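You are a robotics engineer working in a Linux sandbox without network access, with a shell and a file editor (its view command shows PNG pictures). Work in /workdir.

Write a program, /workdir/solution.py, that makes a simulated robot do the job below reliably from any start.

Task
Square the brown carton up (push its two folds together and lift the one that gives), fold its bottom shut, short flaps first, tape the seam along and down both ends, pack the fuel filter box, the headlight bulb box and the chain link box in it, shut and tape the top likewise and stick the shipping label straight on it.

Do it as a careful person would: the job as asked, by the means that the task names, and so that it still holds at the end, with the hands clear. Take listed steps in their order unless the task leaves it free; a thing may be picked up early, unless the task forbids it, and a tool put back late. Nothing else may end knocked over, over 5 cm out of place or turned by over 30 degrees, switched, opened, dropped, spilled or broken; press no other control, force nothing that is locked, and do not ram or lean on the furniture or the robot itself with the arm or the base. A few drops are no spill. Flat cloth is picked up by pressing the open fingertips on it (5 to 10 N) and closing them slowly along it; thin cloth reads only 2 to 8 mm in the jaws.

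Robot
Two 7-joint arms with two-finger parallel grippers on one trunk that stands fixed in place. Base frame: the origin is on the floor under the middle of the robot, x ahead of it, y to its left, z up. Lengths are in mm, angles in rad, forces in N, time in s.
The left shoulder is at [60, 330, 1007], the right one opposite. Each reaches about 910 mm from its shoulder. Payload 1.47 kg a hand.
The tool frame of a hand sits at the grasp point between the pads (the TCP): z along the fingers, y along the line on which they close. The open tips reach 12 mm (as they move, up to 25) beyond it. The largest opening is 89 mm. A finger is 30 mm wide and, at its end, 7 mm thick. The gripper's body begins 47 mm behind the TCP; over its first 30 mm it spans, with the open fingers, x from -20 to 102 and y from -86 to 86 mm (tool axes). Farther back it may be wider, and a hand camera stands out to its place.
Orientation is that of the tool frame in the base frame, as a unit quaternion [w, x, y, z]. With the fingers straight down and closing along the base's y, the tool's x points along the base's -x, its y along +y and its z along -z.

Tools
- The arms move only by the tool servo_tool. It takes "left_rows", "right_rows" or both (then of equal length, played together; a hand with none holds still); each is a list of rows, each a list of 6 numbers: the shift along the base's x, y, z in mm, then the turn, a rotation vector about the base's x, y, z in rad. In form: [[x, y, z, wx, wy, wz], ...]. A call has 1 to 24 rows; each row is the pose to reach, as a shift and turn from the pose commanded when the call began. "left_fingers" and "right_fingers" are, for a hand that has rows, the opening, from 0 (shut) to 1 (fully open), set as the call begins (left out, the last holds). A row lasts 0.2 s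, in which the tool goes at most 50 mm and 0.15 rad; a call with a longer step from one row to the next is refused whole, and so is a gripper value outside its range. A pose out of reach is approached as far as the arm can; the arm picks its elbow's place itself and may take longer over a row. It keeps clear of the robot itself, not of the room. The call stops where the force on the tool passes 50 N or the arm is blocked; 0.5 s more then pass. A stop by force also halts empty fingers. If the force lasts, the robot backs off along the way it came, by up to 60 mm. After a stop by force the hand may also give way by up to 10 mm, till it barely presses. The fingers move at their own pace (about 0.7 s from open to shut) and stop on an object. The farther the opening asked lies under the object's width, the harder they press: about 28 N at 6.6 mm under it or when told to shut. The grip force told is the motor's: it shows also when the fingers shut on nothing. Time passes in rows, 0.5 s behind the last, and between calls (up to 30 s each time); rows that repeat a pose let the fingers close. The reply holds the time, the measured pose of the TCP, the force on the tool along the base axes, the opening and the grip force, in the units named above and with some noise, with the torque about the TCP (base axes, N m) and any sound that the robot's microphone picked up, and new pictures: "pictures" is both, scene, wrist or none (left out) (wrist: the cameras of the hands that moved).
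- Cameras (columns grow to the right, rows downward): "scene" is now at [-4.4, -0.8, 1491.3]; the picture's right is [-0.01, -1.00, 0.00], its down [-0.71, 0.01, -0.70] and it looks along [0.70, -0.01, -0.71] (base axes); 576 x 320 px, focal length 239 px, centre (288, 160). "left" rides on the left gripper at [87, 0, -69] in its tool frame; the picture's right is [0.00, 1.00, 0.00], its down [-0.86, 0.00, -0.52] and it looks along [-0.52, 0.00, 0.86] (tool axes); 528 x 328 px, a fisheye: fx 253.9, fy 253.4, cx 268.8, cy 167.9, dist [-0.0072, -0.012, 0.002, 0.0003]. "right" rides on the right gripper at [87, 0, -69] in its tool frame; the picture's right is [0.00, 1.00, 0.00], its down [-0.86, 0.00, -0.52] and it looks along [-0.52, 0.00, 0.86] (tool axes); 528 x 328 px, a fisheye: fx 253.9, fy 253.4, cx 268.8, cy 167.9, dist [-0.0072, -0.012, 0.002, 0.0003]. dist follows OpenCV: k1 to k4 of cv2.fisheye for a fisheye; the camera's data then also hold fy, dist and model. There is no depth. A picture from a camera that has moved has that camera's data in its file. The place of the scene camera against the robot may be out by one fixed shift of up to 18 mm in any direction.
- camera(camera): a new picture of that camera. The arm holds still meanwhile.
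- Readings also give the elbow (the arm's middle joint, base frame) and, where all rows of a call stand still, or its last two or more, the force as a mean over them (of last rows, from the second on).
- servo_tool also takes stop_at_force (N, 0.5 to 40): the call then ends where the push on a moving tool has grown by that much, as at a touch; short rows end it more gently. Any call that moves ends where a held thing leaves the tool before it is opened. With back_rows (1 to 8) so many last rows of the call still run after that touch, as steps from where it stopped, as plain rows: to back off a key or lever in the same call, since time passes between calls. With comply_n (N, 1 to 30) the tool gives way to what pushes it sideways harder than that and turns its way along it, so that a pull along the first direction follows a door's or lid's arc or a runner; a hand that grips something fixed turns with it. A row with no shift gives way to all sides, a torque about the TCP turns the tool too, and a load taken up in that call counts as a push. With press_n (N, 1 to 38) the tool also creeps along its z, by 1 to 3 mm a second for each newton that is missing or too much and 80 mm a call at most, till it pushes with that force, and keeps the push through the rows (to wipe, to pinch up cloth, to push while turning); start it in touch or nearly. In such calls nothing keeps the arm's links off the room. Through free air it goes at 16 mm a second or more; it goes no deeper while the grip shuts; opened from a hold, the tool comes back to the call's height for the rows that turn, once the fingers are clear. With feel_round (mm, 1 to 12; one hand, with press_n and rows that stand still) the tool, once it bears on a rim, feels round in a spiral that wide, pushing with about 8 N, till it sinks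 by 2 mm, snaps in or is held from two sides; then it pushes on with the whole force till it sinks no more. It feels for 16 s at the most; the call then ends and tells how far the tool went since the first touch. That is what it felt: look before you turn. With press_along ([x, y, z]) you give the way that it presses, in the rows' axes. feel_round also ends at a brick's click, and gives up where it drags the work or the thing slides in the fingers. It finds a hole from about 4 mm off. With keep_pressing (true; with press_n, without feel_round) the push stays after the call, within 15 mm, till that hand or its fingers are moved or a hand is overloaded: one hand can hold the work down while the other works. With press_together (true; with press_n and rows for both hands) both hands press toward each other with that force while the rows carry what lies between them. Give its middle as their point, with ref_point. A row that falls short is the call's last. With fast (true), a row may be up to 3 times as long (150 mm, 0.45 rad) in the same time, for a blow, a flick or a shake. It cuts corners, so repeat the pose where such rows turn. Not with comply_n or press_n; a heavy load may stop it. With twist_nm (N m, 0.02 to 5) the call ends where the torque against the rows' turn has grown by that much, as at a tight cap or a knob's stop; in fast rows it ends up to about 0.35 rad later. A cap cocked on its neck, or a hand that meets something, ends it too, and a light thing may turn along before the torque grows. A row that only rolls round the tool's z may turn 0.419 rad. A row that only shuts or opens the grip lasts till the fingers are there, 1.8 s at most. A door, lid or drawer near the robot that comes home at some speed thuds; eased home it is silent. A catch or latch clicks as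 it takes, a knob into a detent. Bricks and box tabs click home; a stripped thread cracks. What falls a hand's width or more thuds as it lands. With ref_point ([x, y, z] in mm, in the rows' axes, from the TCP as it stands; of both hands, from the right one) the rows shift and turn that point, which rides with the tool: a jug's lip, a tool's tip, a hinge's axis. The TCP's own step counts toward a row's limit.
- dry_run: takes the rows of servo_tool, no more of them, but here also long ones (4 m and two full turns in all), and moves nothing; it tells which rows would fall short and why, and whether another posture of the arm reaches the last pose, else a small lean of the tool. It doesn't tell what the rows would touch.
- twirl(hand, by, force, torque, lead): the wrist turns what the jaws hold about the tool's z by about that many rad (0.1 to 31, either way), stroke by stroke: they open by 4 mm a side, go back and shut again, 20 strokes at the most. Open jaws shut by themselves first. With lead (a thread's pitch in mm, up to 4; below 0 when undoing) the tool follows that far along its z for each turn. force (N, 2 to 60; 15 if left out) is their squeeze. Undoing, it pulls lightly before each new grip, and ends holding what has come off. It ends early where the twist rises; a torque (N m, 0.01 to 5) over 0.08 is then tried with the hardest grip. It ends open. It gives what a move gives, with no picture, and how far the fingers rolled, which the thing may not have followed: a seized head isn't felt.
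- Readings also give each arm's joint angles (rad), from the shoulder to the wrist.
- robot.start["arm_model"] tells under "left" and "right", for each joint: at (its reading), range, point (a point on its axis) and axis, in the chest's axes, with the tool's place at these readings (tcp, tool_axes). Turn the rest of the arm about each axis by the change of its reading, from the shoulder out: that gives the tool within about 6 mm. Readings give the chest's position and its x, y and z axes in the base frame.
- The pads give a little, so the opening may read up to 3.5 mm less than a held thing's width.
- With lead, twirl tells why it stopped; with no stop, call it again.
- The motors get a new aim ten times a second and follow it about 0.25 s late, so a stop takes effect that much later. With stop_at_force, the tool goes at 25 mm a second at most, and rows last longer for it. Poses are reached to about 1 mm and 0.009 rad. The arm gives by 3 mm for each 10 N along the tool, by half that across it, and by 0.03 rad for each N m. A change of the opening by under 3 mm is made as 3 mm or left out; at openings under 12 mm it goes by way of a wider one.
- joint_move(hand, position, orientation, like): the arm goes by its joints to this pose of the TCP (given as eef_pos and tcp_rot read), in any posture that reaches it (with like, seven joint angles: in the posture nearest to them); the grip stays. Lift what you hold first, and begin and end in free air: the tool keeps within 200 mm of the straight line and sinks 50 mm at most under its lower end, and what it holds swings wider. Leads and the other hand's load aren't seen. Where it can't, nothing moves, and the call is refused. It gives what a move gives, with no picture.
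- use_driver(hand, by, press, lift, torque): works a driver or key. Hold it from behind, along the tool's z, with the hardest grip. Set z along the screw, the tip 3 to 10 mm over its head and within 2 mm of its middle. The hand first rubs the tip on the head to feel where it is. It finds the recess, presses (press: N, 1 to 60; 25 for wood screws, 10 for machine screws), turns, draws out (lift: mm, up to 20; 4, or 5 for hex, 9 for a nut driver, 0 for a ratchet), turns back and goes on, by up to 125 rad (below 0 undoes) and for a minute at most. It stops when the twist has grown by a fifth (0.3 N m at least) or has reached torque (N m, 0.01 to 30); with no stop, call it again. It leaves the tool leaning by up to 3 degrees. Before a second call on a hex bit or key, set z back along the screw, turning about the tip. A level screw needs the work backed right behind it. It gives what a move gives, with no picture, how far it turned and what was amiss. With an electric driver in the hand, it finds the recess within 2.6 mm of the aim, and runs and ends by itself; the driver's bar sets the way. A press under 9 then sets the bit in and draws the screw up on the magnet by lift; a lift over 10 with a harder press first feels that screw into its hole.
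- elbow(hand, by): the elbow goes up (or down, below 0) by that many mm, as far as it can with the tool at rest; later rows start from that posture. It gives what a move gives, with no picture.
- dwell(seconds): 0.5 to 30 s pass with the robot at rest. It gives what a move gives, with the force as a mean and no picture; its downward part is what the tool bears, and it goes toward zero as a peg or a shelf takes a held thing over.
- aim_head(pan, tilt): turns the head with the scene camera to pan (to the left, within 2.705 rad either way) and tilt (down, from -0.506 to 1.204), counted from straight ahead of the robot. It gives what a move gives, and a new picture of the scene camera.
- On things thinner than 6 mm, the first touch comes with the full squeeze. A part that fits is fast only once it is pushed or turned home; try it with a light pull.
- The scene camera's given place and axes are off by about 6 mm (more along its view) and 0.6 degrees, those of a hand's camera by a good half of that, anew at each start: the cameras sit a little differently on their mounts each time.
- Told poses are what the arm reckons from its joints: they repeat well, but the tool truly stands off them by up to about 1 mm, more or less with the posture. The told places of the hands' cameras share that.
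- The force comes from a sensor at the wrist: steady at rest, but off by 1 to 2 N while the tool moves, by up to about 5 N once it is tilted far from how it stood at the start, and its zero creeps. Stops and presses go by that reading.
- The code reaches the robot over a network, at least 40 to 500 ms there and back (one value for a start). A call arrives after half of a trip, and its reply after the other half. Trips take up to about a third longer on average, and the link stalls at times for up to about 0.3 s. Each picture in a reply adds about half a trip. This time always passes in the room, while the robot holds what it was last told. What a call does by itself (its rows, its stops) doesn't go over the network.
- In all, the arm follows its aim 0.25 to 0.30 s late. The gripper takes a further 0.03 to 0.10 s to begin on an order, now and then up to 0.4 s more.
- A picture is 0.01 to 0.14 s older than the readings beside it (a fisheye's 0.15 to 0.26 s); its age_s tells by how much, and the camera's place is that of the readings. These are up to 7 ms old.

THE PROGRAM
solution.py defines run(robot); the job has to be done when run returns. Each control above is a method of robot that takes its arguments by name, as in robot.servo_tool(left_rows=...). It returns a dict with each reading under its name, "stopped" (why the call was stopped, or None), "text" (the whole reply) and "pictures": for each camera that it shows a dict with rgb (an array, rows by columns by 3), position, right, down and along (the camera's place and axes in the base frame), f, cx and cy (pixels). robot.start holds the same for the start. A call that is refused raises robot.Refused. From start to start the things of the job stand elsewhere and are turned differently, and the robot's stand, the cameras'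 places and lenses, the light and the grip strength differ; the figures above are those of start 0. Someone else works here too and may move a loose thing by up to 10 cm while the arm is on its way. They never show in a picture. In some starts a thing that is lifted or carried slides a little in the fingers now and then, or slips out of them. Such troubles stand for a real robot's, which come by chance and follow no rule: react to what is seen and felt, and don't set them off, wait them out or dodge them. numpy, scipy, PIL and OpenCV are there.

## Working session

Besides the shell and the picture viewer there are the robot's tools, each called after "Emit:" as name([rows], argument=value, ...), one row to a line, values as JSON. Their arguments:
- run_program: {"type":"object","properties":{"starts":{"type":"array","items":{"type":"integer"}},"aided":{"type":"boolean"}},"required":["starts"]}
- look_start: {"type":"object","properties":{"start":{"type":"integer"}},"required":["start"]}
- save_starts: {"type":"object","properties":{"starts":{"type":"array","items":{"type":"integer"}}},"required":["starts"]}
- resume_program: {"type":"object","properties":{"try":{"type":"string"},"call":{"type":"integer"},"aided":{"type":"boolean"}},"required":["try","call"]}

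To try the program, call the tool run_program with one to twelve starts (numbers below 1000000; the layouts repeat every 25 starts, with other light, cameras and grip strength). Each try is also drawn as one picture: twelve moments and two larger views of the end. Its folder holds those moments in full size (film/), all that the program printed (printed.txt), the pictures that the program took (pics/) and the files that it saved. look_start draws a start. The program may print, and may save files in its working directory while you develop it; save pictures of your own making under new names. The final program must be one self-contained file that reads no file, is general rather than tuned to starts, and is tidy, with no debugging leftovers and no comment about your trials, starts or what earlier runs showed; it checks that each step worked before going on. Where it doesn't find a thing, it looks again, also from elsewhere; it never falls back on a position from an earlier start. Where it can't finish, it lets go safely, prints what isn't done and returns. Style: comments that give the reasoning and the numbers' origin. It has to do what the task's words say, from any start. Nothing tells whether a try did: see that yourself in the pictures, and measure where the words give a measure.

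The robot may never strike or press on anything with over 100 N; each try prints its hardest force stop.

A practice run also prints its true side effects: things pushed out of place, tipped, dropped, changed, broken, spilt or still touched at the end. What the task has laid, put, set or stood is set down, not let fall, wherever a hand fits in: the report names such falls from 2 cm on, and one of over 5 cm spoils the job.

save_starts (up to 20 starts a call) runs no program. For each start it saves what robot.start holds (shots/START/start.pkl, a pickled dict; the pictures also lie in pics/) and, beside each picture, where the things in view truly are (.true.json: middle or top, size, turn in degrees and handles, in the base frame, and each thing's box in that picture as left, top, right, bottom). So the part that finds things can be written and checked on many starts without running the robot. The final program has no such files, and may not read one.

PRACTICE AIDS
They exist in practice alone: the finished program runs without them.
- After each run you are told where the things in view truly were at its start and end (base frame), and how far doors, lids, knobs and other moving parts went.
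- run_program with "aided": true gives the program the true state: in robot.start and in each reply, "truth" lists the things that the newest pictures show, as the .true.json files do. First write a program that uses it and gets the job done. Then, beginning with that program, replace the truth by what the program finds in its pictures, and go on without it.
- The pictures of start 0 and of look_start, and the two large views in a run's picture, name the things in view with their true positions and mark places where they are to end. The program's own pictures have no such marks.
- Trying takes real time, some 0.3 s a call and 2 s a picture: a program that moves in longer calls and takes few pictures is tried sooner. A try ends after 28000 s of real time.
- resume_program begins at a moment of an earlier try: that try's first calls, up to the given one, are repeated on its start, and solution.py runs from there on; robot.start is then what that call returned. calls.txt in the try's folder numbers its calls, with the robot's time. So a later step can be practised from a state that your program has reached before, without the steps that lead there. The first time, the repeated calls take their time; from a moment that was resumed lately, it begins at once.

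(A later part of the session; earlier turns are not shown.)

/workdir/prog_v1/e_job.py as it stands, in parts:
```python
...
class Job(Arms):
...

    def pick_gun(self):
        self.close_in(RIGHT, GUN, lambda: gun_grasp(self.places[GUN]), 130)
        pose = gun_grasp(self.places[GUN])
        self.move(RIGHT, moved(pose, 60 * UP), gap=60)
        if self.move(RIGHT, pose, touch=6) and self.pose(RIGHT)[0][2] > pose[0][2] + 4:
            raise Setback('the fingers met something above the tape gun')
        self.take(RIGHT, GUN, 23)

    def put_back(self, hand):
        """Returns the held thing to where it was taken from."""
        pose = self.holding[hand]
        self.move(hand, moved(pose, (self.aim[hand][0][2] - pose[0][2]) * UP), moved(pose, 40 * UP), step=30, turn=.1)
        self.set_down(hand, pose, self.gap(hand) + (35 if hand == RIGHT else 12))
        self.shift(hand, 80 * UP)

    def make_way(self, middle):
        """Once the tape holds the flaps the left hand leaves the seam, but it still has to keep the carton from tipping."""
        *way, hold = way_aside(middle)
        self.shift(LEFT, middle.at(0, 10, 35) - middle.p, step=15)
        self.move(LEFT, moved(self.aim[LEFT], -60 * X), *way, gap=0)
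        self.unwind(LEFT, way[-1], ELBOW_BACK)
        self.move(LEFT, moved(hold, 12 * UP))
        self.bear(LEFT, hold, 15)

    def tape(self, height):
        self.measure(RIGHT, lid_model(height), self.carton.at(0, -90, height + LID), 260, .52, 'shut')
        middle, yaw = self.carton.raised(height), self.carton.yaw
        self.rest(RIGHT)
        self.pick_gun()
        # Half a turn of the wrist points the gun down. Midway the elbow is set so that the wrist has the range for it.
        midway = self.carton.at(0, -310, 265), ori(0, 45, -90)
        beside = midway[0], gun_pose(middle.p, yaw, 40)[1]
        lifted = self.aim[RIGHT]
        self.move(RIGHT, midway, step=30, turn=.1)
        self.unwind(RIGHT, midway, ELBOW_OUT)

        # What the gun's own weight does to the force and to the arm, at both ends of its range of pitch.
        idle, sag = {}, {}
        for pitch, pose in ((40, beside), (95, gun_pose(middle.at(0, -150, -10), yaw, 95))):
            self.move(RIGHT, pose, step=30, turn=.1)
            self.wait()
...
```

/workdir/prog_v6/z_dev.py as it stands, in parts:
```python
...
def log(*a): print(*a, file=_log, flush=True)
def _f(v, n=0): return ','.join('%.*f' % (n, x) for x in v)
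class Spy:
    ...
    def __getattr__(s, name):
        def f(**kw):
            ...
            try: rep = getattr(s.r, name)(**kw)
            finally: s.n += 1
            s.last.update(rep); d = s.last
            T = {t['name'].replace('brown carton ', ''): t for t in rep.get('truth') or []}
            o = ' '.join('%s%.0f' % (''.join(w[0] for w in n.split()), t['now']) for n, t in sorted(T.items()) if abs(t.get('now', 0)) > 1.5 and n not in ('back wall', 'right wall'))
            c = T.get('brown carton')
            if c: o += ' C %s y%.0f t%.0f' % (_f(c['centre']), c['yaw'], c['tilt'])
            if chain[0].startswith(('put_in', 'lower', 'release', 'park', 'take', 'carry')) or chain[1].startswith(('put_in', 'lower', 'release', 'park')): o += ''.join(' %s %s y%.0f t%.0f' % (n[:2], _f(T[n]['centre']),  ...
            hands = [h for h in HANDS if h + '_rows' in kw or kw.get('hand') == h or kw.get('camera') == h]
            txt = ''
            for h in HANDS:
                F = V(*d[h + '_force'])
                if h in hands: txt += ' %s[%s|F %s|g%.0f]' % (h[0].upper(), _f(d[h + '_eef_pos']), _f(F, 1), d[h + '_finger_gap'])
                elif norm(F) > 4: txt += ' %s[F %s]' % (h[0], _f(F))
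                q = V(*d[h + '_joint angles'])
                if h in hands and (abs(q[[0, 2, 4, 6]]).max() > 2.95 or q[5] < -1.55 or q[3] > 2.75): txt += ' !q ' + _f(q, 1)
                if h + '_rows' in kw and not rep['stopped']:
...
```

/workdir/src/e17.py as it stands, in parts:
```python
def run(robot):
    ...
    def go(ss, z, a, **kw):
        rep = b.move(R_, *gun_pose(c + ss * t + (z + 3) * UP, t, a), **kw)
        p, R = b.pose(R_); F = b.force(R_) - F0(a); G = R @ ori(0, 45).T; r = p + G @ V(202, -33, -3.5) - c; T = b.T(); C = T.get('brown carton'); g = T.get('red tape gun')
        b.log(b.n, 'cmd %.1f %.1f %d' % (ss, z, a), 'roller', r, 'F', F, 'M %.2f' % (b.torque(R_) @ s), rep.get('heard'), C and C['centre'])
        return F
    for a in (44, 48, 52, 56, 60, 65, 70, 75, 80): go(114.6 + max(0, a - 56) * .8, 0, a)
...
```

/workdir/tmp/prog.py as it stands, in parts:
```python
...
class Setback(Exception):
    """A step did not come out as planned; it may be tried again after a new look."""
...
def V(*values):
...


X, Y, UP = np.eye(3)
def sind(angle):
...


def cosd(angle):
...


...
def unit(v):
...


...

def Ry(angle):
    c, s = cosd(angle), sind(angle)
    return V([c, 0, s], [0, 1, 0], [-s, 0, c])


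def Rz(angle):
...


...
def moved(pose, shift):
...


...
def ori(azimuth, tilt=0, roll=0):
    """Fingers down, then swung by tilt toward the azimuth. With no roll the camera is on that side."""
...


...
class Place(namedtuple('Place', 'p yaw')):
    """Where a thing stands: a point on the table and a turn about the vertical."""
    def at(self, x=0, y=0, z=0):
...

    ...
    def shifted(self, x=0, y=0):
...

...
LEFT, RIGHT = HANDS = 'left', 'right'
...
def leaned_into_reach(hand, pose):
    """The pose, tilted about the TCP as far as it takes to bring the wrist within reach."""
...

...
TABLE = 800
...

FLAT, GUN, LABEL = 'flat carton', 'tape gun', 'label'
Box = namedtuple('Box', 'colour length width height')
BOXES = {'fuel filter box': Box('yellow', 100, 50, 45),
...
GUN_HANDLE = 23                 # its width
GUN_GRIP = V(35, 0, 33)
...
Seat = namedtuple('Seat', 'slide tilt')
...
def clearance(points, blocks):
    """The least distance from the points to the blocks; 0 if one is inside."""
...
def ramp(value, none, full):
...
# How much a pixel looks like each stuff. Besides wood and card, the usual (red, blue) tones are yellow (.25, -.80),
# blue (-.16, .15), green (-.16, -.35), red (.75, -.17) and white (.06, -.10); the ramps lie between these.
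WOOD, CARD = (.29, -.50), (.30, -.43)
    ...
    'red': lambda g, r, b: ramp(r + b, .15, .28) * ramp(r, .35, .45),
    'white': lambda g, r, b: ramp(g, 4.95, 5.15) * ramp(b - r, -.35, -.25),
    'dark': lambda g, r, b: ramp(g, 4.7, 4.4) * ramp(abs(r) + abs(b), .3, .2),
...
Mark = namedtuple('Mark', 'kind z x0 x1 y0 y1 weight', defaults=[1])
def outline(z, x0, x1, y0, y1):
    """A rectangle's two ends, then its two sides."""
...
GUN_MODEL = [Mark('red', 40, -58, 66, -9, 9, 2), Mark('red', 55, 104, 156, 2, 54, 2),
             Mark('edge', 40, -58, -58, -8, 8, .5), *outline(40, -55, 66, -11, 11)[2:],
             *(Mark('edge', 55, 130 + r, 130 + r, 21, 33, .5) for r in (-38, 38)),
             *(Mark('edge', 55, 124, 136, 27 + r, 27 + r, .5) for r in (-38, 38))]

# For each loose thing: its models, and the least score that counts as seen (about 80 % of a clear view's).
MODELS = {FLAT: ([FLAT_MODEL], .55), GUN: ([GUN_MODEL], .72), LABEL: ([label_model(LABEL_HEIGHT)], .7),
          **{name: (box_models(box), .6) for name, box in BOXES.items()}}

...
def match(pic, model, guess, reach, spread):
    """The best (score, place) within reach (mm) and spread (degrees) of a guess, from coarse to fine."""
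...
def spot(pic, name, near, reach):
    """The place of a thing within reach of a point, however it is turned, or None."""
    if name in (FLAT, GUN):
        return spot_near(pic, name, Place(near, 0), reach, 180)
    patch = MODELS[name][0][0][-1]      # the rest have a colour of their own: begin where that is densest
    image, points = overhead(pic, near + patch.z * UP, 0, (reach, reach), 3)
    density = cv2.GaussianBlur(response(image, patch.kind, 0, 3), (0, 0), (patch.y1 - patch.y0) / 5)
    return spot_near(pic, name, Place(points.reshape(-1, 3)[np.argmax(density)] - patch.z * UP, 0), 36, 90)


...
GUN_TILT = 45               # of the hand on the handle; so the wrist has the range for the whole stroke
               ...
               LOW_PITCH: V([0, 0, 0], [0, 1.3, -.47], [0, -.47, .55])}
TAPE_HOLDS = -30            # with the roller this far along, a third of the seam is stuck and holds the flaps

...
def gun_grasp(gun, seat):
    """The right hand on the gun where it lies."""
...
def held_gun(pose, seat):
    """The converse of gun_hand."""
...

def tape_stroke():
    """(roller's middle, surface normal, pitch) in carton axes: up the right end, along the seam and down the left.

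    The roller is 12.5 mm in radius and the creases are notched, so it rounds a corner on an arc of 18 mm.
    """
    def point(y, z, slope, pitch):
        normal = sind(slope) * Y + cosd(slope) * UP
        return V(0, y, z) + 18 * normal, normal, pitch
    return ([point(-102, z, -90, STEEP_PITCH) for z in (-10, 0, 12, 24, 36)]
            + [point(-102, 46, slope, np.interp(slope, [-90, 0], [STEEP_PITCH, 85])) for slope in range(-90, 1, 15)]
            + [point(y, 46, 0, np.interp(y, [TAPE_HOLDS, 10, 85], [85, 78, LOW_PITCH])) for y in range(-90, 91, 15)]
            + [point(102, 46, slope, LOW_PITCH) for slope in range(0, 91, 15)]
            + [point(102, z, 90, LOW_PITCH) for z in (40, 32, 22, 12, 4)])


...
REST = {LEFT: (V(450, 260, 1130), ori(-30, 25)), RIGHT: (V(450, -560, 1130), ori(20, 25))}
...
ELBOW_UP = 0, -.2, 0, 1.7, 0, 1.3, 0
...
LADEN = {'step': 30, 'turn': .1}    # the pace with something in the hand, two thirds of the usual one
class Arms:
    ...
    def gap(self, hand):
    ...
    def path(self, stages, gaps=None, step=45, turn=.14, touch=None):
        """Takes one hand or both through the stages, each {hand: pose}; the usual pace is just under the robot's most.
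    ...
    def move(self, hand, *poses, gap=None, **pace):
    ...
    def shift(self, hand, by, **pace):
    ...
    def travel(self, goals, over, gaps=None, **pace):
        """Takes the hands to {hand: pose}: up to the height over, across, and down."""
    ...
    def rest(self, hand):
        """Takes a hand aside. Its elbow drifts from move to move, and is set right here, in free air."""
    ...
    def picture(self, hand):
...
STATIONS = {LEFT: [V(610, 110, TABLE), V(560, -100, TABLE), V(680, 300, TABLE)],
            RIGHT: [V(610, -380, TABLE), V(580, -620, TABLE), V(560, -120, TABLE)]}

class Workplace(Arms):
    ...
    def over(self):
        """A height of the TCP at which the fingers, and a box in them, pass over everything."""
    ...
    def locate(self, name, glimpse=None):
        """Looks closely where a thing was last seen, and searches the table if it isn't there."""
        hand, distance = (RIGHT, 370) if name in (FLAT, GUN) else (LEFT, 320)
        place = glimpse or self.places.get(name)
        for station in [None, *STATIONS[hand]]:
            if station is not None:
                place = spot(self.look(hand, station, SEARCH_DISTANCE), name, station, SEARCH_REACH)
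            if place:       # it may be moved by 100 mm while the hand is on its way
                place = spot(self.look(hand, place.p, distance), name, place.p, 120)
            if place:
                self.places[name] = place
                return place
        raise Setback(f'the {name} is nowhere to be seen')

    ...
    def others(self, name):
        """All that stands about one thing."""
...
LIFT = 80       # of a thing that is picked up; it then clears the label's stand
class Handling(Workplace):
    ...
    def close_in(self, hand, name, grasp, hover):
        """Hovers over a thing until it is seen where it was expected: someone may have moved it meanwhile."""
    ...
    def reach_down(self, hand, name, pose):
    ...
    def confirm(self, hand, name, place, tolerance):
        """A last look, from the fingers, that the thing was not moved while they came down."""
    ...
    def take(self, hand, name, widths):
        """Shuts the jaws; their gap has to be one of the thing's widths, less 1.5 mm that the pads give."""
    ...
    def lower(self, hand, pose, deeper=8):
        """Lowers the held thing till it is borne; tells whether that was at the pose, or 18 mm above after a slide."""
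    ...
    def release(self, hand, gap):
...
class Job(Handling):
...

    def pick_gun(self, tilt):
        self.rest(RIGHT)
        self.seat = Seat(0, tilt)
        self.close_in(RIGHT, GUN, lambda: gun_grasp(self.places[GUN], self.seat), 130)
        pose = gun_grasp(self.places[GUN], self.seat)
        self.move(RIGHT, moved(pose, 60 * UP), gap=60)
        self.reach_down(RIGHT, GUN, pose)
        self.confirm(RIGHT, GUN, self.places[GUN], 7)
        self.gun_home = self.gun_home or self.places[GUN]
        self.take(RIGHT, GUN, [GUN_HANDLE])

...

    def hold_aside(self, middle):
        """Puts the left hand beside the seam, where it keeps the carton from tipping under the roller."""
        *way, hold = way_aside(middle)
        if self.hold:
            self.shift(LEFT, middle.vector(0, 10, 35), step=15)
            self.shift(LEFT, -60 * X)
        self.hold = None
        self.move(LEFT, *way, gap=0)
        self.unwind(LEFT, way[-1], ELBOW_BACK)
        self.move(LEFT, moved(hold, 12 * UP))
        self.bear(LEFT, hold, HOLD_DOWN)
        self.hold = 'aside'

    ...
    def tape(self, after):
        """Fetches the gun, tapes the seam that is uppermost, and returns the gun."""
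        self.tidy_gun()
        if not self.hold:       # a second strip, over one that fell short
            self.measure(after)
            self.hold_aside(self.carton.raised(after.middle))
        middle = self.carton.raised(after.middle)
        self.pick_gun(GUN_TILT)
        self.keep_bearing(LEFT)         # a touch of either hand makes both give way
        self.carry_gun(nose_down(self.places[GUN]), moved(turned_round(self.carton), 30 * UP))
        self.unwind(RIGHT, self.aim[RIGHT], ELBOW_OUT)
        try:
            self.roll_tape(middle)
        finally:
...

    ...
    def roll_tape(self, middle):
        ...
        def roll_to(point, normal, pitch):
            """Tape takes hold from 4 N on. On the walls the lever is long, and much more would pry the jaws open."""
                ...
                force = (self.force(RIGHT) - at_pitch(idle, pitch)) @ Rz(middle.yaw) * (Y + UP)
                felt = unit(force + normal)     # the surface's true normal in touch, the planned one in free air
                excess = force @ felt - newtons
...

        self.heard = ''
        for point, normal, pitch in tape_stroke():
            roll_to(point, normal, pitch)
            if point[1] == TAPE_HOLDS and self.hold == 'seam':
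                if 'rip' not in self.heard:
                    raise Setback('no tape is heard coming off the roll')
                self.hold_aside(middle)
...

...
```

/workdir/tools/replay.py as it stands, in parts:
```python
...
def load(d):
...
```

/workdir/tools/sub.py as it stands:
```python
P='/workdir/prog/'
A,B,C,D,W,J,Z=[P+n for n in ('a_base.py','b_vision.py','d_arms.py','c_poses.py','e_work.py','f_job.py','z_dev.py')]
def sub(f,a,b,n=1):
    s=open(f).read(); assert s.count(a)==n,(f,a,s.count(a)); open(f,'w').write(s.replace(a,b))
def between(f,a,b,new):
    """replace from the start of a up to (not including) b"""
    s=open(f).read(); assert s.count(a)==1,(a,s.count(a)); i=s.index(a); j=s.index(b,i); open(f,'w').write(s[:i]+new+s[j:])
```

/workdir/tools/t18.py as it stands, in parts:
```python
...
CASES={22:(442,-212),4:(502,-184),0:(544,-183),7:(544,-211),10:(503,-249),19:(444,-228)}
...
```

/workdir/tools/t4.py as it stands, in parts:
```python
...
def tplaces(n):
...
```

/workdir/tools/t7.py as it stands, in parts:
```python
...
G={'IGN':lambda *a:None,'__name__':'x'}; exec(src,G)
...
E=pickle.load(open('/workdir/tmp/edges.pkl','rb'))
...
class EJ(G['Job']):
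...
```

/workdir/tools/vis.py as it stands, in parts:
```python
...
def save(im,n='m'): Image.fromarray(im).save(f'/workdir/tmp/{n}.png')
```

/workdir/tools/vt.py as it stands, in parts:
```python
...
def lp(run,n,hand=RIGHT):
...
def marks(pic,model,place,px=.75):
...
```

View /workdir/tmp/m.png

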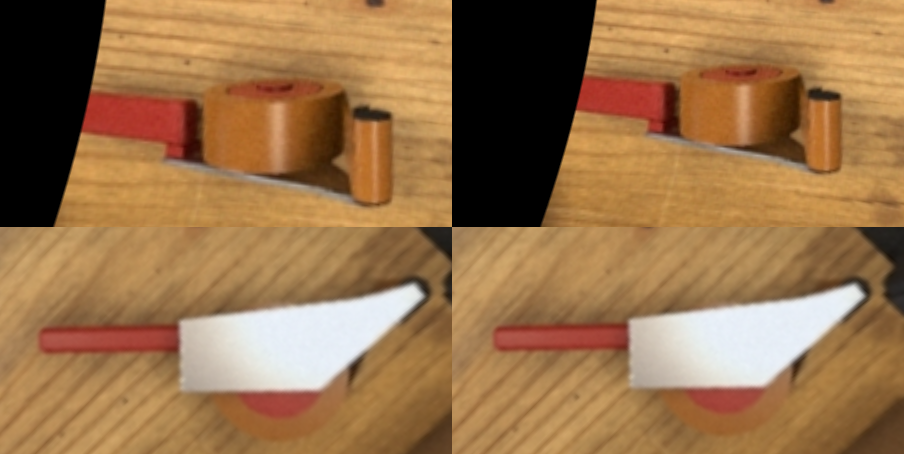

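```bash
cd /workdir/tools; cat > errs.py <<'E'
"""roller's estimated y rel. to the true carton: wall A, first stroke point at y=90/102, wall B"""
import sys,glob,pickle,re
sys.path[:0]=['/workdir/tmp']
from prog import *
for d in sorted(sum([glob.glob('/workdir/runs/%s*'%a) for a in sys.argv[1:]],[])):
    recs=pickle.load(open(d+'/recs.pkl','rb')); seats={}; n=0
    for l in open(d+'/log.txt'):
        m=re.match(r'\.? (\d+) ',l)
        if m: n=int(m.group(1))
        m=re.match(r'# seat Seat\(slide=(-?\d+), tilt=(\d+)',l)
        if m: seats[n]=Seat(int(m.group(1)),int(m.group(2)))
    seat=None; out=[]; cy=0
    for n,c,r,T in recs:
        seat=seats.get(n,seat)
        if 'brown carton' in T: cy=T['brown carton']['centre'][1]
        if c[0].startswith('roll_to'):
            w,x,y,z=r['right_tcp_rot']; p=held_gun((V(*r['right_eef_pos']),Rotation.from_quat([x,y,z,w]).as_matrix()),seat)[0]
            if not out: mid=924 if p[2]>880 else 851.5
            out.append((p[1]-cy,p[2]-mid,r['right_force'][1],r['right_force'][2]+4))
        elif out and any(x.startswith('return_gun') for x in c):
            o=V(*out); e=o[o[:,0]>80]
            print(d[-3:],'A %.0f'%o[6,0],' '.join('%.0f,%.0f(%.0f,%.0f)'%tuple(x) for x in e[:4]),'.. n=%d B %.0f'%(len(e),e[-1,0])); out=[]
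E
python3 errs.py 064
```

```text
113 A -119 81,60(-1,4) 96,60(-1,6) 113,54(1,0) 112,54(1,0) .. n=18 B 116
113 A -117 83,57(-1,6) 97,57(-1,6) 114,51(-0,-1) 113,52(1,0) .. n=18 B 118
119 A -118 81,59(0,8) 96,59(1,7) 113,52(0,1) 113,51(2,2) .. n=21 B 114
119 A -118 82,58(0,7) 98,58(0,7) 113,53(0,1) 114,52(3,4) .. n=19 B 117
121 A -119 80,59(0,6) 96,59(-0,6) 112,53(2,2) 110,54(3,2) .. n=19 B 115
121 A -118 83,57(-0,7) 97,57(0,6) 114,51(0,0) 112,52(2,2) .. n=20 B 115
129 A -120 95,59(-1,5) 111,53(-0,-1) 112,52(1,1) 111,52(2,3) .. n=18 B 114
129 A -119 82,57(-0,4) 97,58(-0,6) 112,52(-1,-1) 112,51(0,-0) .. n=20 B 116
135 A -119 82,58(-1,7) 97,58(-2,6) 113,52(-0,1) 112,53(1,3) .. n=19 B 114
135 A -117 86,56(-2,8) 101,56(-2,7) 118,49(-1,1) 117,47(-1,1) .. n=20 B 113
136 A -119 82,59(-0,8) 96,59(-0,6) 111,55(-1,1) 113,53(0,0) .. n=20 B 116
136 A -118 82,58(0,8) 99,58(1,8) 113,52(1,0) 112,52(1,2) .. n=19 B 118
137 A -119 84,59(0,7) 99,59(1,7) 114,54(1,0) 114,53(2,0) .. n=21 B 115
137 A -117 86,58(0,7) 102,57(-0,6) 117,52(1,-1) 120,51(1,-0) .. n=12 B 131
137 A -117 83,58(0,6) 98,58(1,6) 114,52(0,0) 115,51(2,0) .. n=21 B 117
140 A -121 95,60(0,6) 112,53(2,1) 112,54(3,2) 112,54(4,4) .. n=18 B 116
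140 A -121 95,58(-0,6) 112,52(2,2) 111,53(3,2) 111,52(4,4) .. n=19 B 116
141 A -119 81,60(-0,6) 96,60(-0,6) 113,54(1,2) 112,55(2,2) .. n=19 B 116
141 A -120 95,57(-1,6) 111,51(0,0) 111,51(2,2) 111,51(2,3) .. n=18 B 116
143 A -121 81,60(0,5) 96,59(0,7) 110,55(0,-0) 111,53(2,2) .. n=19 B 115
143 A -120 81,58(-1,6) 96,58(-1,7) 113,52(0,-1) 113,51(2,1) .. n=20 B 116
147 A -119 94,59(-0,6) 111,53(0,1) 110,53(2,2) 110,53(4,4) .. n=18 B 115
147 A -117 83,58(-0,7) 98,58(-0,6) 114,52(0,1) 113,52(1,2) .. n=19 B 118
148 A -119 96,59(0,7) 112,53(0,1) 110,53(2,2) 110,53(3,4) .. n=18 B 116
148 A -117 83,57(0,8) 99,57(1,8) 114,52(0,0) 114,51(2,2) .. n=19 B 118
```

```bash
cd /workdir/tools; python3 - <<'E'
from sub import *
sub(J,"felt = unit(force + normal)     # the surface's true normal in touch, the planned one in free air",
      "felt = unit(force + 2 * normal)     # the surface's true normal in touch, the planned one in free air")
sub(J,"""        for point, normal, pitch in tape_stroke():
            roll_to(point, normal, pitch)
""","""        for point, normal, pitch in tape_stroke():
            if point[1] == 0:
                error[1] -= ROLLER_PLAY
            roll_to(point, normal, pitch)
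""")
sub(D,"TAPE_HOLDS = -30 ","ROLLER_PLAY = 11            # mm that the gun's play in the jaws takes up at the first wall, and gives back at the last\nTAPE_HOLDS = -30 ")
sub(A,"FLAT, GUN, LABEL = 'flat carton', 'tape gun', 'label'","FLAT, GUN, STRAY_GUN, LABEL = 'flat carton', 'tape gun', 'stray tape gun', 'label'")
sub(A,"""def Ry(angle):""","""def Rx(angle):
    c, s = cosd(angle), sind(angle)
    return V([1, 0, 0], [0, c, -s], [0, s, c])


def Ry(angle):""")
sub(B,"""blue (-.16, .15), green (-.16, -.35), red (.75, -.17) and white (.06, -.10); the ramps lie between these.""",
      """blue (-.16, .15), green (-.16, -.35), red (.75, -.17), tape (.46, -.75) and white (.06, -.10); the ramps lie between.""")
sub(B,"""    'white': lambda""","""    'tape': lambda g, r, b: ramp(r, .33, .40) * ramp(b, -.52, -.62),
    'white': lambda""")
sub(B,"""# For each loose thing: its""","""# How the gun may lie after a fall, and how it is then fetched: where it is gripped, with what tilt, and how wide it
# is there; and about which edge (y) and how far it is tipped to fall to its right. It balances at 24 and 66 degrees.
Lie = namedtuple('Lie', 'model grip tilt widths edge tip', defaults=[0, 0])
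PLATE_DOWN = Lie(GUN_MODEL, GUN_GRIP, 0, [GUN_HANDLE])
ON_EDGE = Lie([Mark('red', 44, -20, 20, -8, 8), Mark('red', 56, 20, 55, -8, 8), *outline(48, -10, 50, -11, 11)[2:],
               Mark('tape', 100, 92, 170, -20, 20, 3), *outline(107, 112, 150, -24, 24)[2:]],
              V(125, 0, 107), 20, [49, 56], -26, 60)
PLATE_UP = Lie([Mark('red', 40, -58, 48, -9, 9, 2), *outline(40, -55, 48, -11, 11)[2:],
                Mark('edge', 40, -58, -58, -8, 8), Mark('red', 54, 112, 148, -57, -45),
                Mark('edge', 58, 55, 160, -40, -40), Mark('edge', 58, 52, 52, -38, 12)],
               V(22, 0, 33), 0, [GUN_HANDLE], -82, 78)
LIES = PLATE_DOWN, ON_EDGE, PLATE_UP

# For each loose thing: its""")
sub(B,"""          **{name: (box_models""","""          STRAY_GUN: ([lie.model for lie in LIES], .7),
          **{name: (box_models""")
sub(D,"""def tape_stroke():""","""def fetching_poses(gun, lie, home, open_spot):
    \"\"\"Where the hand takes a stray gun, and where it lets go, one stage nearer to lying at home.

    The wrist doesn't turn all round, so a gun that points at the robot is first swung sideways. One that doesn't lie
    on its plate is tipped over, each time to the right, where the leaning arm has room.
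    \"\"\"
    backward = abs(gun.yaw) > 100
    p, R = leaned_into_reach(RIGHT, (gun.at(*lie.grip), ori(gun.yaw + 180 * backward, lie.tilt)))
    if backward:
        start, turn, end = gun.at(90), Rz(math.copysign(90, gun.yaw) - gun.yaw), open_spot     # 90 is its middle
    elif lie.tip:
        start, turn, end = gun.at(90, lie.edge), Rx(lie.tip) @ Rz(-gun.yaw), open_spot
    else:
        start, turn, end = gun.p, Rz(home.yaw - gun.yaw), home.p
    return (p, R), (end + turn @ (p - start), turn @ R)


def tape_stroke():""")
sub(W,"V(580, -620, TABLE), V(560, -120, TABLE)]","V(580, -620, TABLE), V(720, -500, TABLE), V(560, -120, TABLE)]")
between(J,"    def pick_gun(self, tilt):","    def hold_aside",'''    def pick_gun(self):
        self.rest(RIGHT)
        self.seat = Seat(0, GUN_TILT)
        self.close_in(RIGHT, GUN, lambda: gun_grasp(self.places[GUN], self.seat), 130)
        pose = gun_grasp(self.places[GUN], self.seat)
        self.move(RIGHT, moved(pose, 60 * UP), gap=60)
        self.reach_down(RIGHT, GUN, pose)
        self.confirm(RIGHT, GUN, self.places[GUN], 7)
        self.gun_home = self.places[GUN]
        self.take(RIGHT, GUN, [GUN_HANDLE])

    def tidy_gun(self):
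        """Sees that the gun is back in its place. After a slip that may take five stages."""
        for _ in range(8):
            if not self.gun_home:
                return
            self.locate(STRAY_GUN, self.places[GUN])
            gun = self.places[GUN] = self.places.pop(STRAY_GUN)
            pic = self.picture(RIGHT)
            lie = max(LIES, key=lambda lie: match(pic, lie.model, gun, 6, 2)[0])
            if lie is PLATE_DOWN and norm(gun.p - self.gun_home.p) < 20 and abs(gun.yaw - self.gun_home.yaw) < 8:
                self.gun_home = None
            else:
                self.fetch_gun(gun, lie)
        raise Setback('the tape gun is not in its place')

    def fetch_gun(self, gun, lie):
        open_spot = V(self.near_edge + 160, self.carton.p[1] - 300, TABLE)      # half a gun's length is free all round
        grasp, goal = fetching_poses(gun, lie, self.gun_home, open_spot)
        self.rest(RIGHT)
        self.travel({RIGHT: moved(grasp, 60 * UP)}, self.over(), {RIGHT: lie.widths[0] + 40})
        self.reach_down(RIGHT, GUN, grasp)
        self.take(RIGHT, GUN, lie.widths)
        way = np.linspace(gun.at(90), open_spot, 20)
        barred = clearance(way, self.others(GUN)) < 30
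        self.travel({RIGHT: moved(goal, 30 * UP)}, self.over() if barred else grasp[0][2] + 40, **LADEN)
        self.lower(RIGHT, goal, deeper=15)
        self.release(RIGHT, self.gap(RIGHT) + 25)
        self.shift(RIGHT, -LIFT * goal[1][:, 2], step=10)       # a tipped gun sinks along the lower finger

''')
sub(J,"self.pick_gun(GUN_TILT)","self.pick_gun()")
E
cd ..; python3 tools/build.py; cd tools; python3 lint.py; cat > t23.py <<'E'
from vt import *
from multiprocessing import Pool
def f(a):
    run,n,c=a; pic,T,r=lp(run,n); d=glob.glob('/workdir/runs/%s*'%run)[0]
    pic['cast']=pickle.load(open(d+'/state1.pkl','rb'))['job']['cast'][RIGHT]
    o=[match(pic,l.model,Place(V(*c,800),0),330,180) for l in LIES]
    return run,n,' | '.join('%.2f %s %.0f'%(s,p.p[:2].round(),p.yaw) for s,p in o),marks(pic,*max(zip([l.model for l in LIES],o),key=lambda x:x[1][0])[:1],max(o,key=lambda x:x[0])[1])
L=[('064_start136',585,(610,-380)),('064_start136',588,(580,-620)),('064_start136',591,(560,-120)),('058_start121',241,(610,-380)),('058_start121',244,(580,-620)),('059_start108',176,(610,-380)),('059_start108',179,(580,-620)),('059_start108',182,(560,-120))]
with Pool(2) as p:
    for r in p.imap(f,L): print(*r[:3],*[x.split()[1] for x in r[3]])
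E
grep -A16 "STEP 15" ../runs/064_start136/log.txt | grep pict | cut -c1-50; time python3 t23.py
```

```text
unused ['run', '_']
undefined ['why'] []
long [] 1714 lines
. 585 locate:965 pict  R[506,-658,1077|F 0.4,1.0,0
. 588 locate:963 pict  R[550,-380,1187|F 0.4,1.1,0
. 591 locate:963 pict  R[520,-620,1187|F 0.6,1.6,0
. 594 locate:963 pict  R[500,-119,1187|F 0.6,1.0,0
064_start136 585 0.71 [ 770. -486.] -8 | 0.86 [ 773. -498.] -175 | 0.71 [ 770. -489.] 21 1.00 1.00 0.54 0.79 0.94 0.83 0.73
064_start136 588 0.58 [ 765. -491.] -174 | 0.76 [ 782. -490.] -173 | 0.74 [ 766. -497.] -164 1.00 1.00 0.72 0.61 0.68 0.85 0.64
064_start136 591 0.70 [ 765. -492.] -14 | 0.69 [ 524. -174.] -80 | 0.60 [ 769. -492.] -12 0.96 0.66 0.87 0.59 0.65 0.35 0.58 0.56 0.56
058_start121 241 0.40 [ 425. -558.] -175 | 0.57 [ 846. -561.] -14 | 0.53 [ 448. -558.] -165 0.00 0.00 0.71 0.83 0.69 0.68 0.84
058_start121 244 0.46 [ 343. -590.] 5 | 0.77 [ 331. -592.] 8 | 0.55 [ 377. -579.] 18 0.80 1.00 0.76 0.70 0.73 0.83 0.66
059_start108 176 0.48 [ 620. -573.] 112 | 0.53 [ 633. -605.] 126 | 0.90 [ 607. -583.] 138 0.97 0.80 0.89 0.84 0.97 0.88 0.87
059_start108 179 0.51 [ 606. -590.] 137 | 0.57 [ 630. -615.] 134 | 0.92 [ 605. -589.] 136 1.00 0.89 0.89 0.84 1.00 0.89 0.87
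059_start108 182 0.47 [ 537. -449.] -69 | 0.61 [ 566. -481.] 145 | 0.82 [ 605. -579.] 139 0.87 0.71 0.84 0.74 0.88 0.85 0.80
real	1m1.204s
user	1m38.870s
sys	0m13.179s
```

```bash
cd /workdir/tools; python3 - <<'E'
from sub import *
sub(B,"""ON_EDGE = Lie([Mark('red', 44, -20, 20, -8, 8), Mark('red', 56, 20, 55, -8, 8), *outline(48, -10, 50, -11, 11)[2:],
               Mark('tape', 100, 92, 170, -20, 20, 3), *outline(107, 112, 150, -24, 24)[2:]],""",
"""ON_EDGE = Lie([Mark('red', 48, -20, 55, -8, 8, 3), *outline(48, -20, 55, -11, 11)[2:],
               Mark('tape', 100, 92, 170, -20, 20, 3), *outline(107, 112, 150, -24, 24)[2:]],""")
sub(B,"STRAY_GUN: ([lie.model for lie in LIES], .7)","STRAY_GUN: ([lie.model for lie in LIES], .72)")
E
cd ..; python3 tools/build.py; cd tools; cat > t24.py <<'E'
from vt import *
import re
from multiprocessing import Pool
def f(a):
    run,n,c,reach=a; pic,T,r=lp(run,n); d=glob.glob('/workdir/runs/%s*'%run)[0]; J=pickle.load(open(d+'/state1.pkl','rb'))['job']
    pic['cast']=J['cast'][RIGHT]; c=V(*c,800) if c else J['places'][GUN][1]
    o=[match(pic,l.model,Place(c,0),reach,180) for l in LIES]
    return run[-3:]+' '+' '.join('%.2f'%s for s,p in o)
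L=[('064_start136',585,(730,-500),120),('064_start136',588,(610,-380),330),('064_start136',594,(500,-120),120),('058_start121',244,(380,-620),120)]
for d in sorted(glob.glob('/workdir/runs/064*')):
    t=open(d+'/log.txt').read().split('STEP 5 ')[1]; L.append((d.split('/')[-1],int(re.search(r'(\d+) locate:\d+ pict',t).group(1)),None,120))
    t=open(d+'/log.txt').read().split('STEP 13 ')[1]; L.append((d.split('/')[-1],int(re.search(r'(\d+) measure:\d+ pict',t).group(1)),(500,-200),200))
with Pool(2) as p: print(' | '.join(p.map(f,L)))
E
python3 t24.py
cat > t25.py <<'E'
"""fetch_gun on the stand-in"""
from t18 import *
from multiprocessing import Pool
import collections
def f(a):
    n,k,x,y,yaw=a; P=G['Place']
    j=EJ(Emu({h:K[h].ik(*REST[h],ELBOW_UP,pull=0)[0] for h in HANDS})); j.places={k:P(*v) for k,v in tplaces(n).items() if k in (GUN,LABEL)}; j.notes={}
    j.near_edge,j.left_edge=E[n]; j.carton=j.bench=P(V(*CASES[n],800),0); j.stance=G['BOTTOM_TAPED']; j.gun_home=j.places[GUN]
    gun=j.places[GUN]=P(V(j.near_edge+x,j.carton.p[1]+y,800),yaw).shifted(-90)
    j.fetch_gun(gun,G['LIES'][k]); p,R,Ps,A=K[RIGHT].fk(j.robot.ends[-2][RIGHT])
    return a,{kk[0].split(':')[0]+' '+kk[1]:round(v[0],2) for kk,v in j.notes.items() if v[0]<.1},Ps[5][2]-800
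L=list(itertools.product((0,22),(0,1,2),(60,240),(-280,-430),(-175,-120,-95,0,60,95,120)))
with Pool(2) as p: R=p.map(f,L)
bad=[r for r in R if r[1]]; print(len(bad),len(R),'lowest wrist',min(r[2] for r in R))
for r in bad[::max(1,len(bad)//25)]: print(*r[:2])
E
python3 t25.py
```

```text
136 0.71 0.87 0.71 | 136 0.58 0.78 0.74 | 136 0.30 0.40 0.39 | 121 0.46 0.77 0.55 | 113 0.94 0.76 0.67 | 113 0.51 0.54 0.41 | 119 0.89 0.63 0.67 | 119 0.34 0.53 0.39 | 121 0.66 0.62 0.55 | 121 0.53 0.51 0.68 | 129 0.89 0.61 0.68 | 129 0.55 0.66 0.69 | 135 0.89 0.65 0.67 | 135 0.32 0.54 0.40 | 136 0.93 0.72 0.66 | 136 0.43 0.54 0.42 | 137 0.93 0.79 0.66 | 137 0.48 0.54 0.38 | 140 0.89 0.61 0.68 | 140 0.50 0.53 0.40 | 141 0.92 0.72 0.67 | 141 0.31 0.54 0.39 | 143 0.89 0.64 0.67 | 143 0.56 0.53 0.47 | 147 0.89 0.63 0.66 | 147 0.47 0.53 0.37 | 148 0.95 0.83 0.66 | 148 0.54 0.51 0.50
0 168 lowest wrist 177.20386204261376
```

```bash
cd /workdir; grep -m1 -A8 SETBACK runs/059_start108/log.txt | cut -c1-110; python3 tools/build.py 4 3 059_start108 'after=job.aim[RIGHT]=job.pose(RIGHT); job.gun_home=job.places[GUN]; job.tidy_gun()'
```

```text
!! SETBACK tape the bottom the tape gun has slid in the jaws
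 167 dev:0   l[F -1,-0,6]   
. 168 let_go:1143 trav  l[F -1,0,6] R[450,-559,1130|F 0.7,0.3,-0.7|g0]   
. 169 unwind:797   l[F -1,0,6] R[450,-560,1130|F 0.6,0.5,-0.9|g0]   
. 170 unwind:803 wait  l[F -1,0,6]   
. 171 locate:960 trav  l[F -1,0,6] R[422,-638,1076|F 0.3,0.2,-0.4|g89]   
. 172 locate:960 wait  l[F -1,0,6]   
. 173 locate:960 pict  l[F -1,0,6] R[422,-638,1077|F 0.4,0.6,-0.5|g89]   
 # match tape gun 0.56 605.2,-594.2 -40.4 moved 123.4,43.9
resume try 059_start108 call 139
```

Emit:
resume_program(try="059_start108", call=170, aided=true)

```text
start 108: the program ran to its end; ended at 383 s after 5 calls; force stops 0; side effects: lot gun is still touched; picture: runs/065_start108/film.png
truly, at the start (base frame, mm): brown carton middle [521.0, -246.0, 802.0], turned -80.0 degrees; fuel filter box middle [423.0, -24.0, 822.0], turned 92.0 degrees; brown carton inside top [480.0, -254.0, 878.0], turned -80.0 degrees; headlight bulb box middle [546.0, 152.0, 820.0], turned 146.0 degrees; chain link box middle [512.0, 27.0, 814.0], turned 145.0 degrees; shipping label middle [617.0, -7.0, 875.0], turned -83.0 degrees; brown carton left bottom flap middle [435.0, -231.0, 808.0], turned to 0.0 degrees (shut 90.0, open 0.0); brown carton front bottom flap middle [436.0, -262.0, 802.0], turned to 0.0 degrees (shut 90.0, open 0.0); brown carton left wall middle [516.0, -217.0, 808.0], turned to 2.0 degrees (shut 90.0, open 0.0); brown carton back bottom flap middle [463.0, -409.0, 811.0], turned to 0.0 degrees (shut 90.0, open 0.0); brown carton back wall middle [548.0, -394.0, 811.0], turned to 178.0 degrees (shut 90.0, open 0.0); brown carton left top flap middle [597.0, -202.0, 808.0], turned to 0.0 degrees (shut 90.0, open 0.0); brown carton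 front top flap middle [606.0, -231.0, 802.0], turned to 0.0 degrees (shut 90.0, open 0.0); label stand middle [635.0, -4.0, 837.0], turned -83.0 degrees; brown carton back top flap middle [633.0, -378.0, 811.0], turned to 0.0 degrees (shut 90.0, open 0.0)
truly, at the end (base frame, mm): brown carton middle [431.0, -220.0, 924.0], turned -92.0 degrees; brown carton inside top [508.0, -222.0, 966.0], turned -92.0 degrees; headlight bulb box middle [546.0, 152.0, 820.0], turned 146.0 degrees; shipping label middle [617.0, -7.0, 875.0], turned -83.0 degrees; red tape gun middle [533.0, -512.0, 1068.0], turned 20.0 degrees; brown carton right wall middle [505.0, -329.0, 924.0], turned to 89.6 degrees (shut 90.0, open 0.0); brown carton right top flap middle [505.0, -329.0, 842.0], turned to -0.0 degrees (shut 90.0, open 0.0); brown carton right bottom flap middle [506.0, -291.0, 970.0], turned to 87.3 degrees (shut 90.0, open 0.0); brown carton front bottom flap middle [461.0, -220.0, 996.0], turned to 51.6 degrees (shut 90.0, open 0.0); brown carton back bottom flap middle [555.0, -224.0, 996.0], turned to 51.7 degrees (shut 90.0, open 0.0); brown carton back wall middle [585.0, -225.0, 924.0], turned to 90.4 degrees (shut 90.0, open 0.0); brown carton left bottom flap middle [510.0, -153.0, 970.0], turned to 87.3 degrees (shut 90.0, open 0.0); brown carton left wall middle [511.0, -115.0, 924.0], turned to 89.6 degrees (shut 90.0, open 0.0); brown carton left top flap middle [511.0, -115.0, 842.0], turned to 0.0 degrees (shut 90.0, open 0.0)
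truly, parts that move: brown carton left bottom flap turns from 90 (shut) to 0 (open) degrees: 0 at the start, 0 to 90 on the way, 87.3 at the end; brown carton front bottom flap turns from 90 (shut) to 0 (open) degrees: 0 at the start, 0 to 90.3 on the way, 51.6 at the end; brown carton left wall turns from 90 (shut) to 0 (open) degrees: 2 at the start, 2 to 89.6 on the way, 89.6 at the end; brown carton back bottom flap turns from 90 (shut) to 0 (open) degrees: 0 at the start, 0 to 90.3 on the way, 51.7 at the end; brown carton back wall turns from 90 (shut) to 0 (open) degrees: 178 at the start, 90.4 to 178 on the way, 90.4 at the end; brown carton left top flap turns from 90 (shut) to 0 (open) degrees: 0 at the start, 0 to 0 on the way, 0 at the end; brown carton front top flap turns from 90 (shut) to 0 (open) degrees: 0 at the start, -0.8 to 0 on the way, 0 at the end; brown carton back top flap turns from 90 (shut) to 0 (open) degrees: 0 at the start, 0 to 2.9 on the way, 1.5 at the end
EXC nse(image, patch.kind, 0, 3), (0, 0), (patch.y1 - patch.y0) / 5)
cv2.error: OpenCV(4.12.0) /io/opencv/modules/imgproc/src/smooth.dispatch.cpp:293: error: (-215:Assertion failed) ksize.width > 0 && ksize.width % 2 == 1 && ksize.height > 0 && ksize.height % 2 == 1 in function 'createGaussianKernels'
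```

```bash
cd /workdir/tools; python3 - <<'E'
from sub import *
sub(B,"    if name in (FLAT, GUN):","    if name in LARGE:")
sub(W,"if name in (FLAT, GUN) else","if name in LARGE else")
sub(A,"Box = namedtuple(","LARGE = FLAT, GUN, STRAY_GUN\nBox = namedtuple(")
E
cat ../runs/065_start108/log.txt | head -8 | cut -c1-200; ls ../runs/065_start108/film | head -20; python3 - <<'E'
from PIL import Image
import glob
f=sorted(glob.glob('/workdir/runs/065_start108/film/*')); ims=[Image.open(x).convert('RGB').resize((480,300)) for x in (f[0],f[-1])]
m=Image.new('RGB',(960,300)); [m.paste(i,(480*k,0)) for k,i in enumerate(ims)]; m.save('/workdir/tmp/m.png')
E
```

```text
== END before 4 call 139
. 140 locate:1003 trav  L[405,-463,936|F -0.3,-0.4,-0.3|g89] r[F 1,0,-5] bbf52 fbf52 lbf87 rbf87 C 431,-220,924 y-92 t90  
. 141 locate:1003 wait  r[F 1,0,-5]   
. 142 locate:1003 pict  L[405,-463,936|F -0.4,-0.1,-0.2|g89] r[F 1,0,-5] bbf52 fbf52 lw90 rbf87 C 431,-220,924 y-92 t90  
Traceback (most recent call last):
  File "solution.py", line 1806, in run
    if DEV.get('after'): exec(DEV['after'], globals(), {'job': job, 'spy': spy})
                         ~~~~^^^^^^^^^^^^^^^^^^^^^^^^^^^^^^^^^^^^^^^^^^^^^^^^^^^
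00_345s.png
01_345s.png
02_364s.png
03_364s.png
04_364s.png
05_379s.png
06_379s.png
07_382s.png
08_382s.png
09_382s.png
10_383s.png
11_383s.png
```

View /workdir/tmp/m.png

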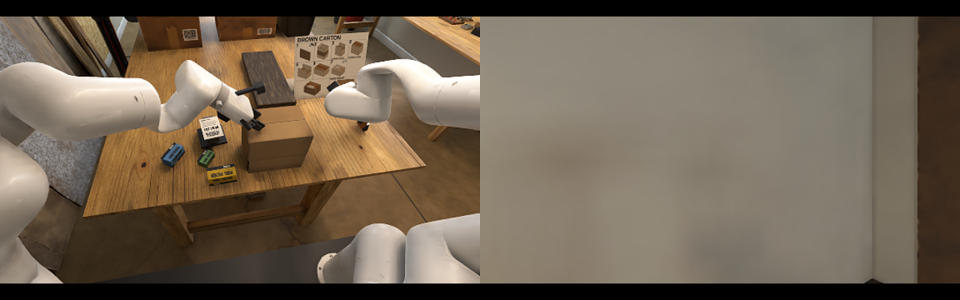

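```bash
cd /workdir; python3 - <<'E'
import sys; sys.path.append('tools')
from sub import *
sub(Z,"            hands = [h for h in HANDS if h + '_rows'","            g = T.get('red tape gun')\n            if g and any(x.startswith('tidy_gun') for x in chain): o += ' GUN %s y%.0f t%.0f' % (_f(g['handles'][0]), g['yaw'], g['tilt'])\n            hands = [h for h in HANDS if h + '_rows'")
E
python3 tools/build.py 4 3 059_start101 'after=job.gun_home=job.places[GUN]; job.fetch_gun(job.gun_home, PLATE_DOWN._replace(edge=-82, tip=85)); job.tidy_gun()'
```

```text
resume try 059_start101 call 122
```

Emit:
resume_program(try="059_start101", call=122, aided=true)

```text
start 101: the program ran to its end; ended at 361 s after 48 calls; force stops 0; side effects: lot carton back bottom is still touched; lot carton front bottom is still touched; picture: runs/066_start101/film.png
truly, at the start (base frame, mm): fuel filter box middle [482.0, 37.0, 822.0], turned -139.0 degrees; brown carton inside top [558.0, -157.0, 878.0], turned -115.0 degrees; headlight bulb box middle [470.0, 201.0, 820.0], turned -16.0 degrees; chain link box middle [681.0, 206.0, 814.0], turned -151.0 degrees; shipping label middle [655.0, 67.0, 875.0], turned -78.0 degrees; brown carton back bottom flap middle [454.0, -274.0, 811.0], turned to 0.0 degrees (shut 90.0, open 0.0); brown carton right bottom flap middle [445.0, -303.0, 804.0], turned to -0.0 degrees (shut 90.0, open 0.0); brown carton front bottom flap middle [517.0, -138.0, 802.0], turned to 0.0 degrees (shut 90.0, open 0.0); brown carton left bottom flap middle [534.0, -112.0, 808.0], turned to 0.0 degrees (shut 90.0, open 0.0); brown carton back wall middle [533.0, -310.0, 811.0], turned to 178.0 degrees (shut 90.0, open 0.0);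 brown carton left wall middle [608.0, -147.0, 808.0], turned to 2.0 degrees (shut 90.0, open 0.0); label stand middle [673.0, 71.0, 837.0], turned -78.0 degrees
truly, at the end (base frame, mm): brown carton middle [429.0, -187.0, 924.0], turned -90.0 degrees; fuel filter box middle [482.0, 37.0, 822.0], turned -139.0 degrees; brown carton inside top [506.0, -187.0, 966.0], turned -90.0 degrees; brown carton left bottom flap middle [505.0, -120.0, 969.0], turned to 89.5 degrees (shut 90.0, open 0.0); brown carton left wall middle [506.0, -82.0, 924.0], turned to 88.7 degrees (shut 90.0, open 0.0); brown carton front bottom flap middle [467.0, -187.0, 976.0], turned to 84.9 degrees (shut 90.0, open 0.0); brown carton back bottom flap middle [544.0, -191.0, 976.0], turned to 84.4 degrees (shut 90.0, open 0.0); brown carton back wall middle [582.0, -191.0, 924.0], turned to 91.3 degrees (shut 90.0, open 0.0); brown carton right bottom flap middle [506.0, -258.0, 969.0], turned to 89.4 degrees (shut 90.0, open 0.0); brown carton front top flap middle [428.0, -187.0, 838.0], turned to -0.7 degrees (shut 90.0, open 0.0); brown carton right wall middle [506.0, -296.0, 924.0], turned to 88.7 degrees (shut 90.0, open 0.0); brown carton back top flap middle [581.0, -191.0, 838.0], turned to 2.7 degrees (shut 90.0, open 0.0); brown carton right top flap middle [505.0, -296.0, 842.0], turned to -0.0 degrees (shut 90.0, open 0.0); red tape gun middle [640.0, -558.0, 829.0], turned 11.0 degrees; label stand middle [673.0, 71.0, 837.0], turned -78.0 degrees
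truly, parts that move: brown carton back bottom flap turns from 90 (shut) to 0 (open) degrees: 0 at the start, 0 to 90.3 on the way, 84.4 at the end; brown carton right bottom flap turns from 90 (shut) to 0 (open) degrees: -0 at the start, -0 to 90 on the way, 89.4 at the end; brown carton front bottom flap turns from 90 (shut) to 0 (open) degrees: 0 at the start, 0 to 90.3 on the way, 84.9 at the end; brown carton left bottom flap turns from 90 (shut) to 0 (open) degrees: 0 at the start, 0 to 90 on the way, 89.5 at the end; brown carton back wall turns from 90 (shut) to 0 (open) degrees: 178 at the start, 91.3 to 178 on the way, 91.3 at the end; brown carton left wall turns from 90 (shut) to 0 (open) degrees: 2 at the start, 2 to 88.7 on the way, 88.7 at the end; brown carton left top flap turns from 90 (shut) to 0 (open) degrees: 0 at the start, 0 to 0 on the way, 0 at the end; brown carton front top flap turns from 90 (shut) to 0 (open) degrees: -0.5 at the start, -0.7 to -0.5 on the way, -0.7 at the end
```

```bash
cd /workdir; grep -v -e '^\..*wait' -e '^\..*trav' -e unwind runs/066_start101/log.txt | sed 's/l\[F[^]]*\]//; s/[a-z]\{2,3\}[0-9]\{2\} //g; s/C [0-9,-]* y[-0-9]* t90//' | cut -c1-150 | head -70
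```

```text
== END before 4 call 122
 127 reach_down:1081    R[584,-586,832|F -0.1,0.3,0.4|g63]   
 128 take:1092 grip   R[584,-586,833|F -0.6,0.1,-0.1|g22]   
 131 lower:1101    R[508,-515,894|F -0.4,-0.1,-3.7|g22]   
 132 lower:1102    R[508,-515,869|F -0.5,0.0,-4.2|g22]   
 133 release:1107 grip   R[508,-515,868|F -0.5,0.1,-2.0|g48]   
 134 fetch_gun:1471    R[508,-595,876|F 0.4,0.4,-1.8|g48]   
. 137 locate:1004 pict   R[490,-593,1076|F -0.2,-0.5,0.2|g89] btf2   
 # match tape gun 0.71 415.7,-582.4 -20.0 moved -133.7,10.5
 # match stray tape gun 0.59 438.2,-589.5 157.7 moved -111.3,3.4
 # match stray tape gun 0.66 529.5,-612.3 -175.1 moved -19.9,-19.4
. 140 locate:1002 pict   R[550,-380,1186|F -0.2,-0.1,0.0|g89]   
. # match tape gun 0.91 396.9,-573.9 -17.9 moved -213.1,-193.9
. # match stray tape gun 0.69 397.1,-567.7 -18.7 moved -212.9,-187.7
. 143 locate:1004 pict   R[337,-574,1076|F -0.3,-0.2,-0.3|g89]   
 # match tape gun 0.89 395.0,-574.8 -18.2 moved -1.9,-0.9
 # match stray tape gun 0.59 401.8,-578.5 -14.9 moved 4.9,-4.6
. 145 tidy_gun:1451 pict   R[337,-574,1076|F -0.3,-0.3,-0.1|g89]   
 # match tape gun 0.89 395.0,-574.8 -18.2 moved 0.0,0.0
 # match stray tape gun 0.59 397.5,-577.0 -15.4 moved 2.5,-2.2
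 # match stray tape gun 0.66 395.7,-575.0 -17.9 moved 0.7,-0.2
 150 reach_down:1081    R[428,-586,833|F -0.1,-0.2,0.0|g63]   
 151 take:1092 grip   R[427,-586,834|F 0.9,-1.2,1.0|g22] btf2  GUN 396,-576,829 y-18 t0  
 154 lower:1101    R[583,-586,843|F -0.3,0.0,-3.7|g22] btf2  GUN 551,-592,838 y11 t0  
 155 lower:1102    R[584,-586,834|F -0.1,0.1,-2.2|g22] btf2  GUN 551,-592,829 y11 t0  touch
 156 release:1107 grip   R[584,-586,834|F 0.0,0.1,0.1|g47]   
 157 fetch_gun:1471    R[583,-586,914|F -0.3,0.0,0.3|g47]  GUN 551,-592,829 y11 t0  
. 160 locate:1004 pict   R[336,-574,1076|F 0.0,0.0,0.1|g89]   
 # match tape gun 0.52 522.9,-595.2 -4.3 moved 127.9,-20.4
 # match stray tape gun 0.59 525.3,-594.8 6.8 moved 130.4,-20.0
 # match stray tape gun 0.69 539.3,-589.3 18.8 moved 144.3,-14.5
. 163 locate:1002 pict   R[550,-380,1186|F -0.1,-0.1,0.1|g89]   
. # match tape gun 0.91 551.6,-588.7 10.7 moved -58.4,-208.7
. # match stray tape gun 0.58 552.6,-584.8 -166.8 moved -57.4,-204.8
. 166 locate:1004 pict   R[492,-589,1077|F 0.1,0.0,0.1|g89] btf3   
 # match tape gun 0.90 551.2,-590.3 11.0 moved -0.5,-1.6
 # match stray tape gun 0.63 671.5,-515.9 2.5 moved 119.9,72.8
. 168 tidy_gun:1451 pict   R[492,-589,1077|F 0.2,-0.1,0.3|g89]   
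 # match tape gun 0.89 551.2,-590.3 11.0 moved 0.0,0.0
 # match stray tape gun 0.61 564.2,-586.4 9.5 moved 13.0,3.9
 # match stray tape gun 0.66 548.8,-589.9 11.3 moved -2.4,0.3
 169 dev:0      
```

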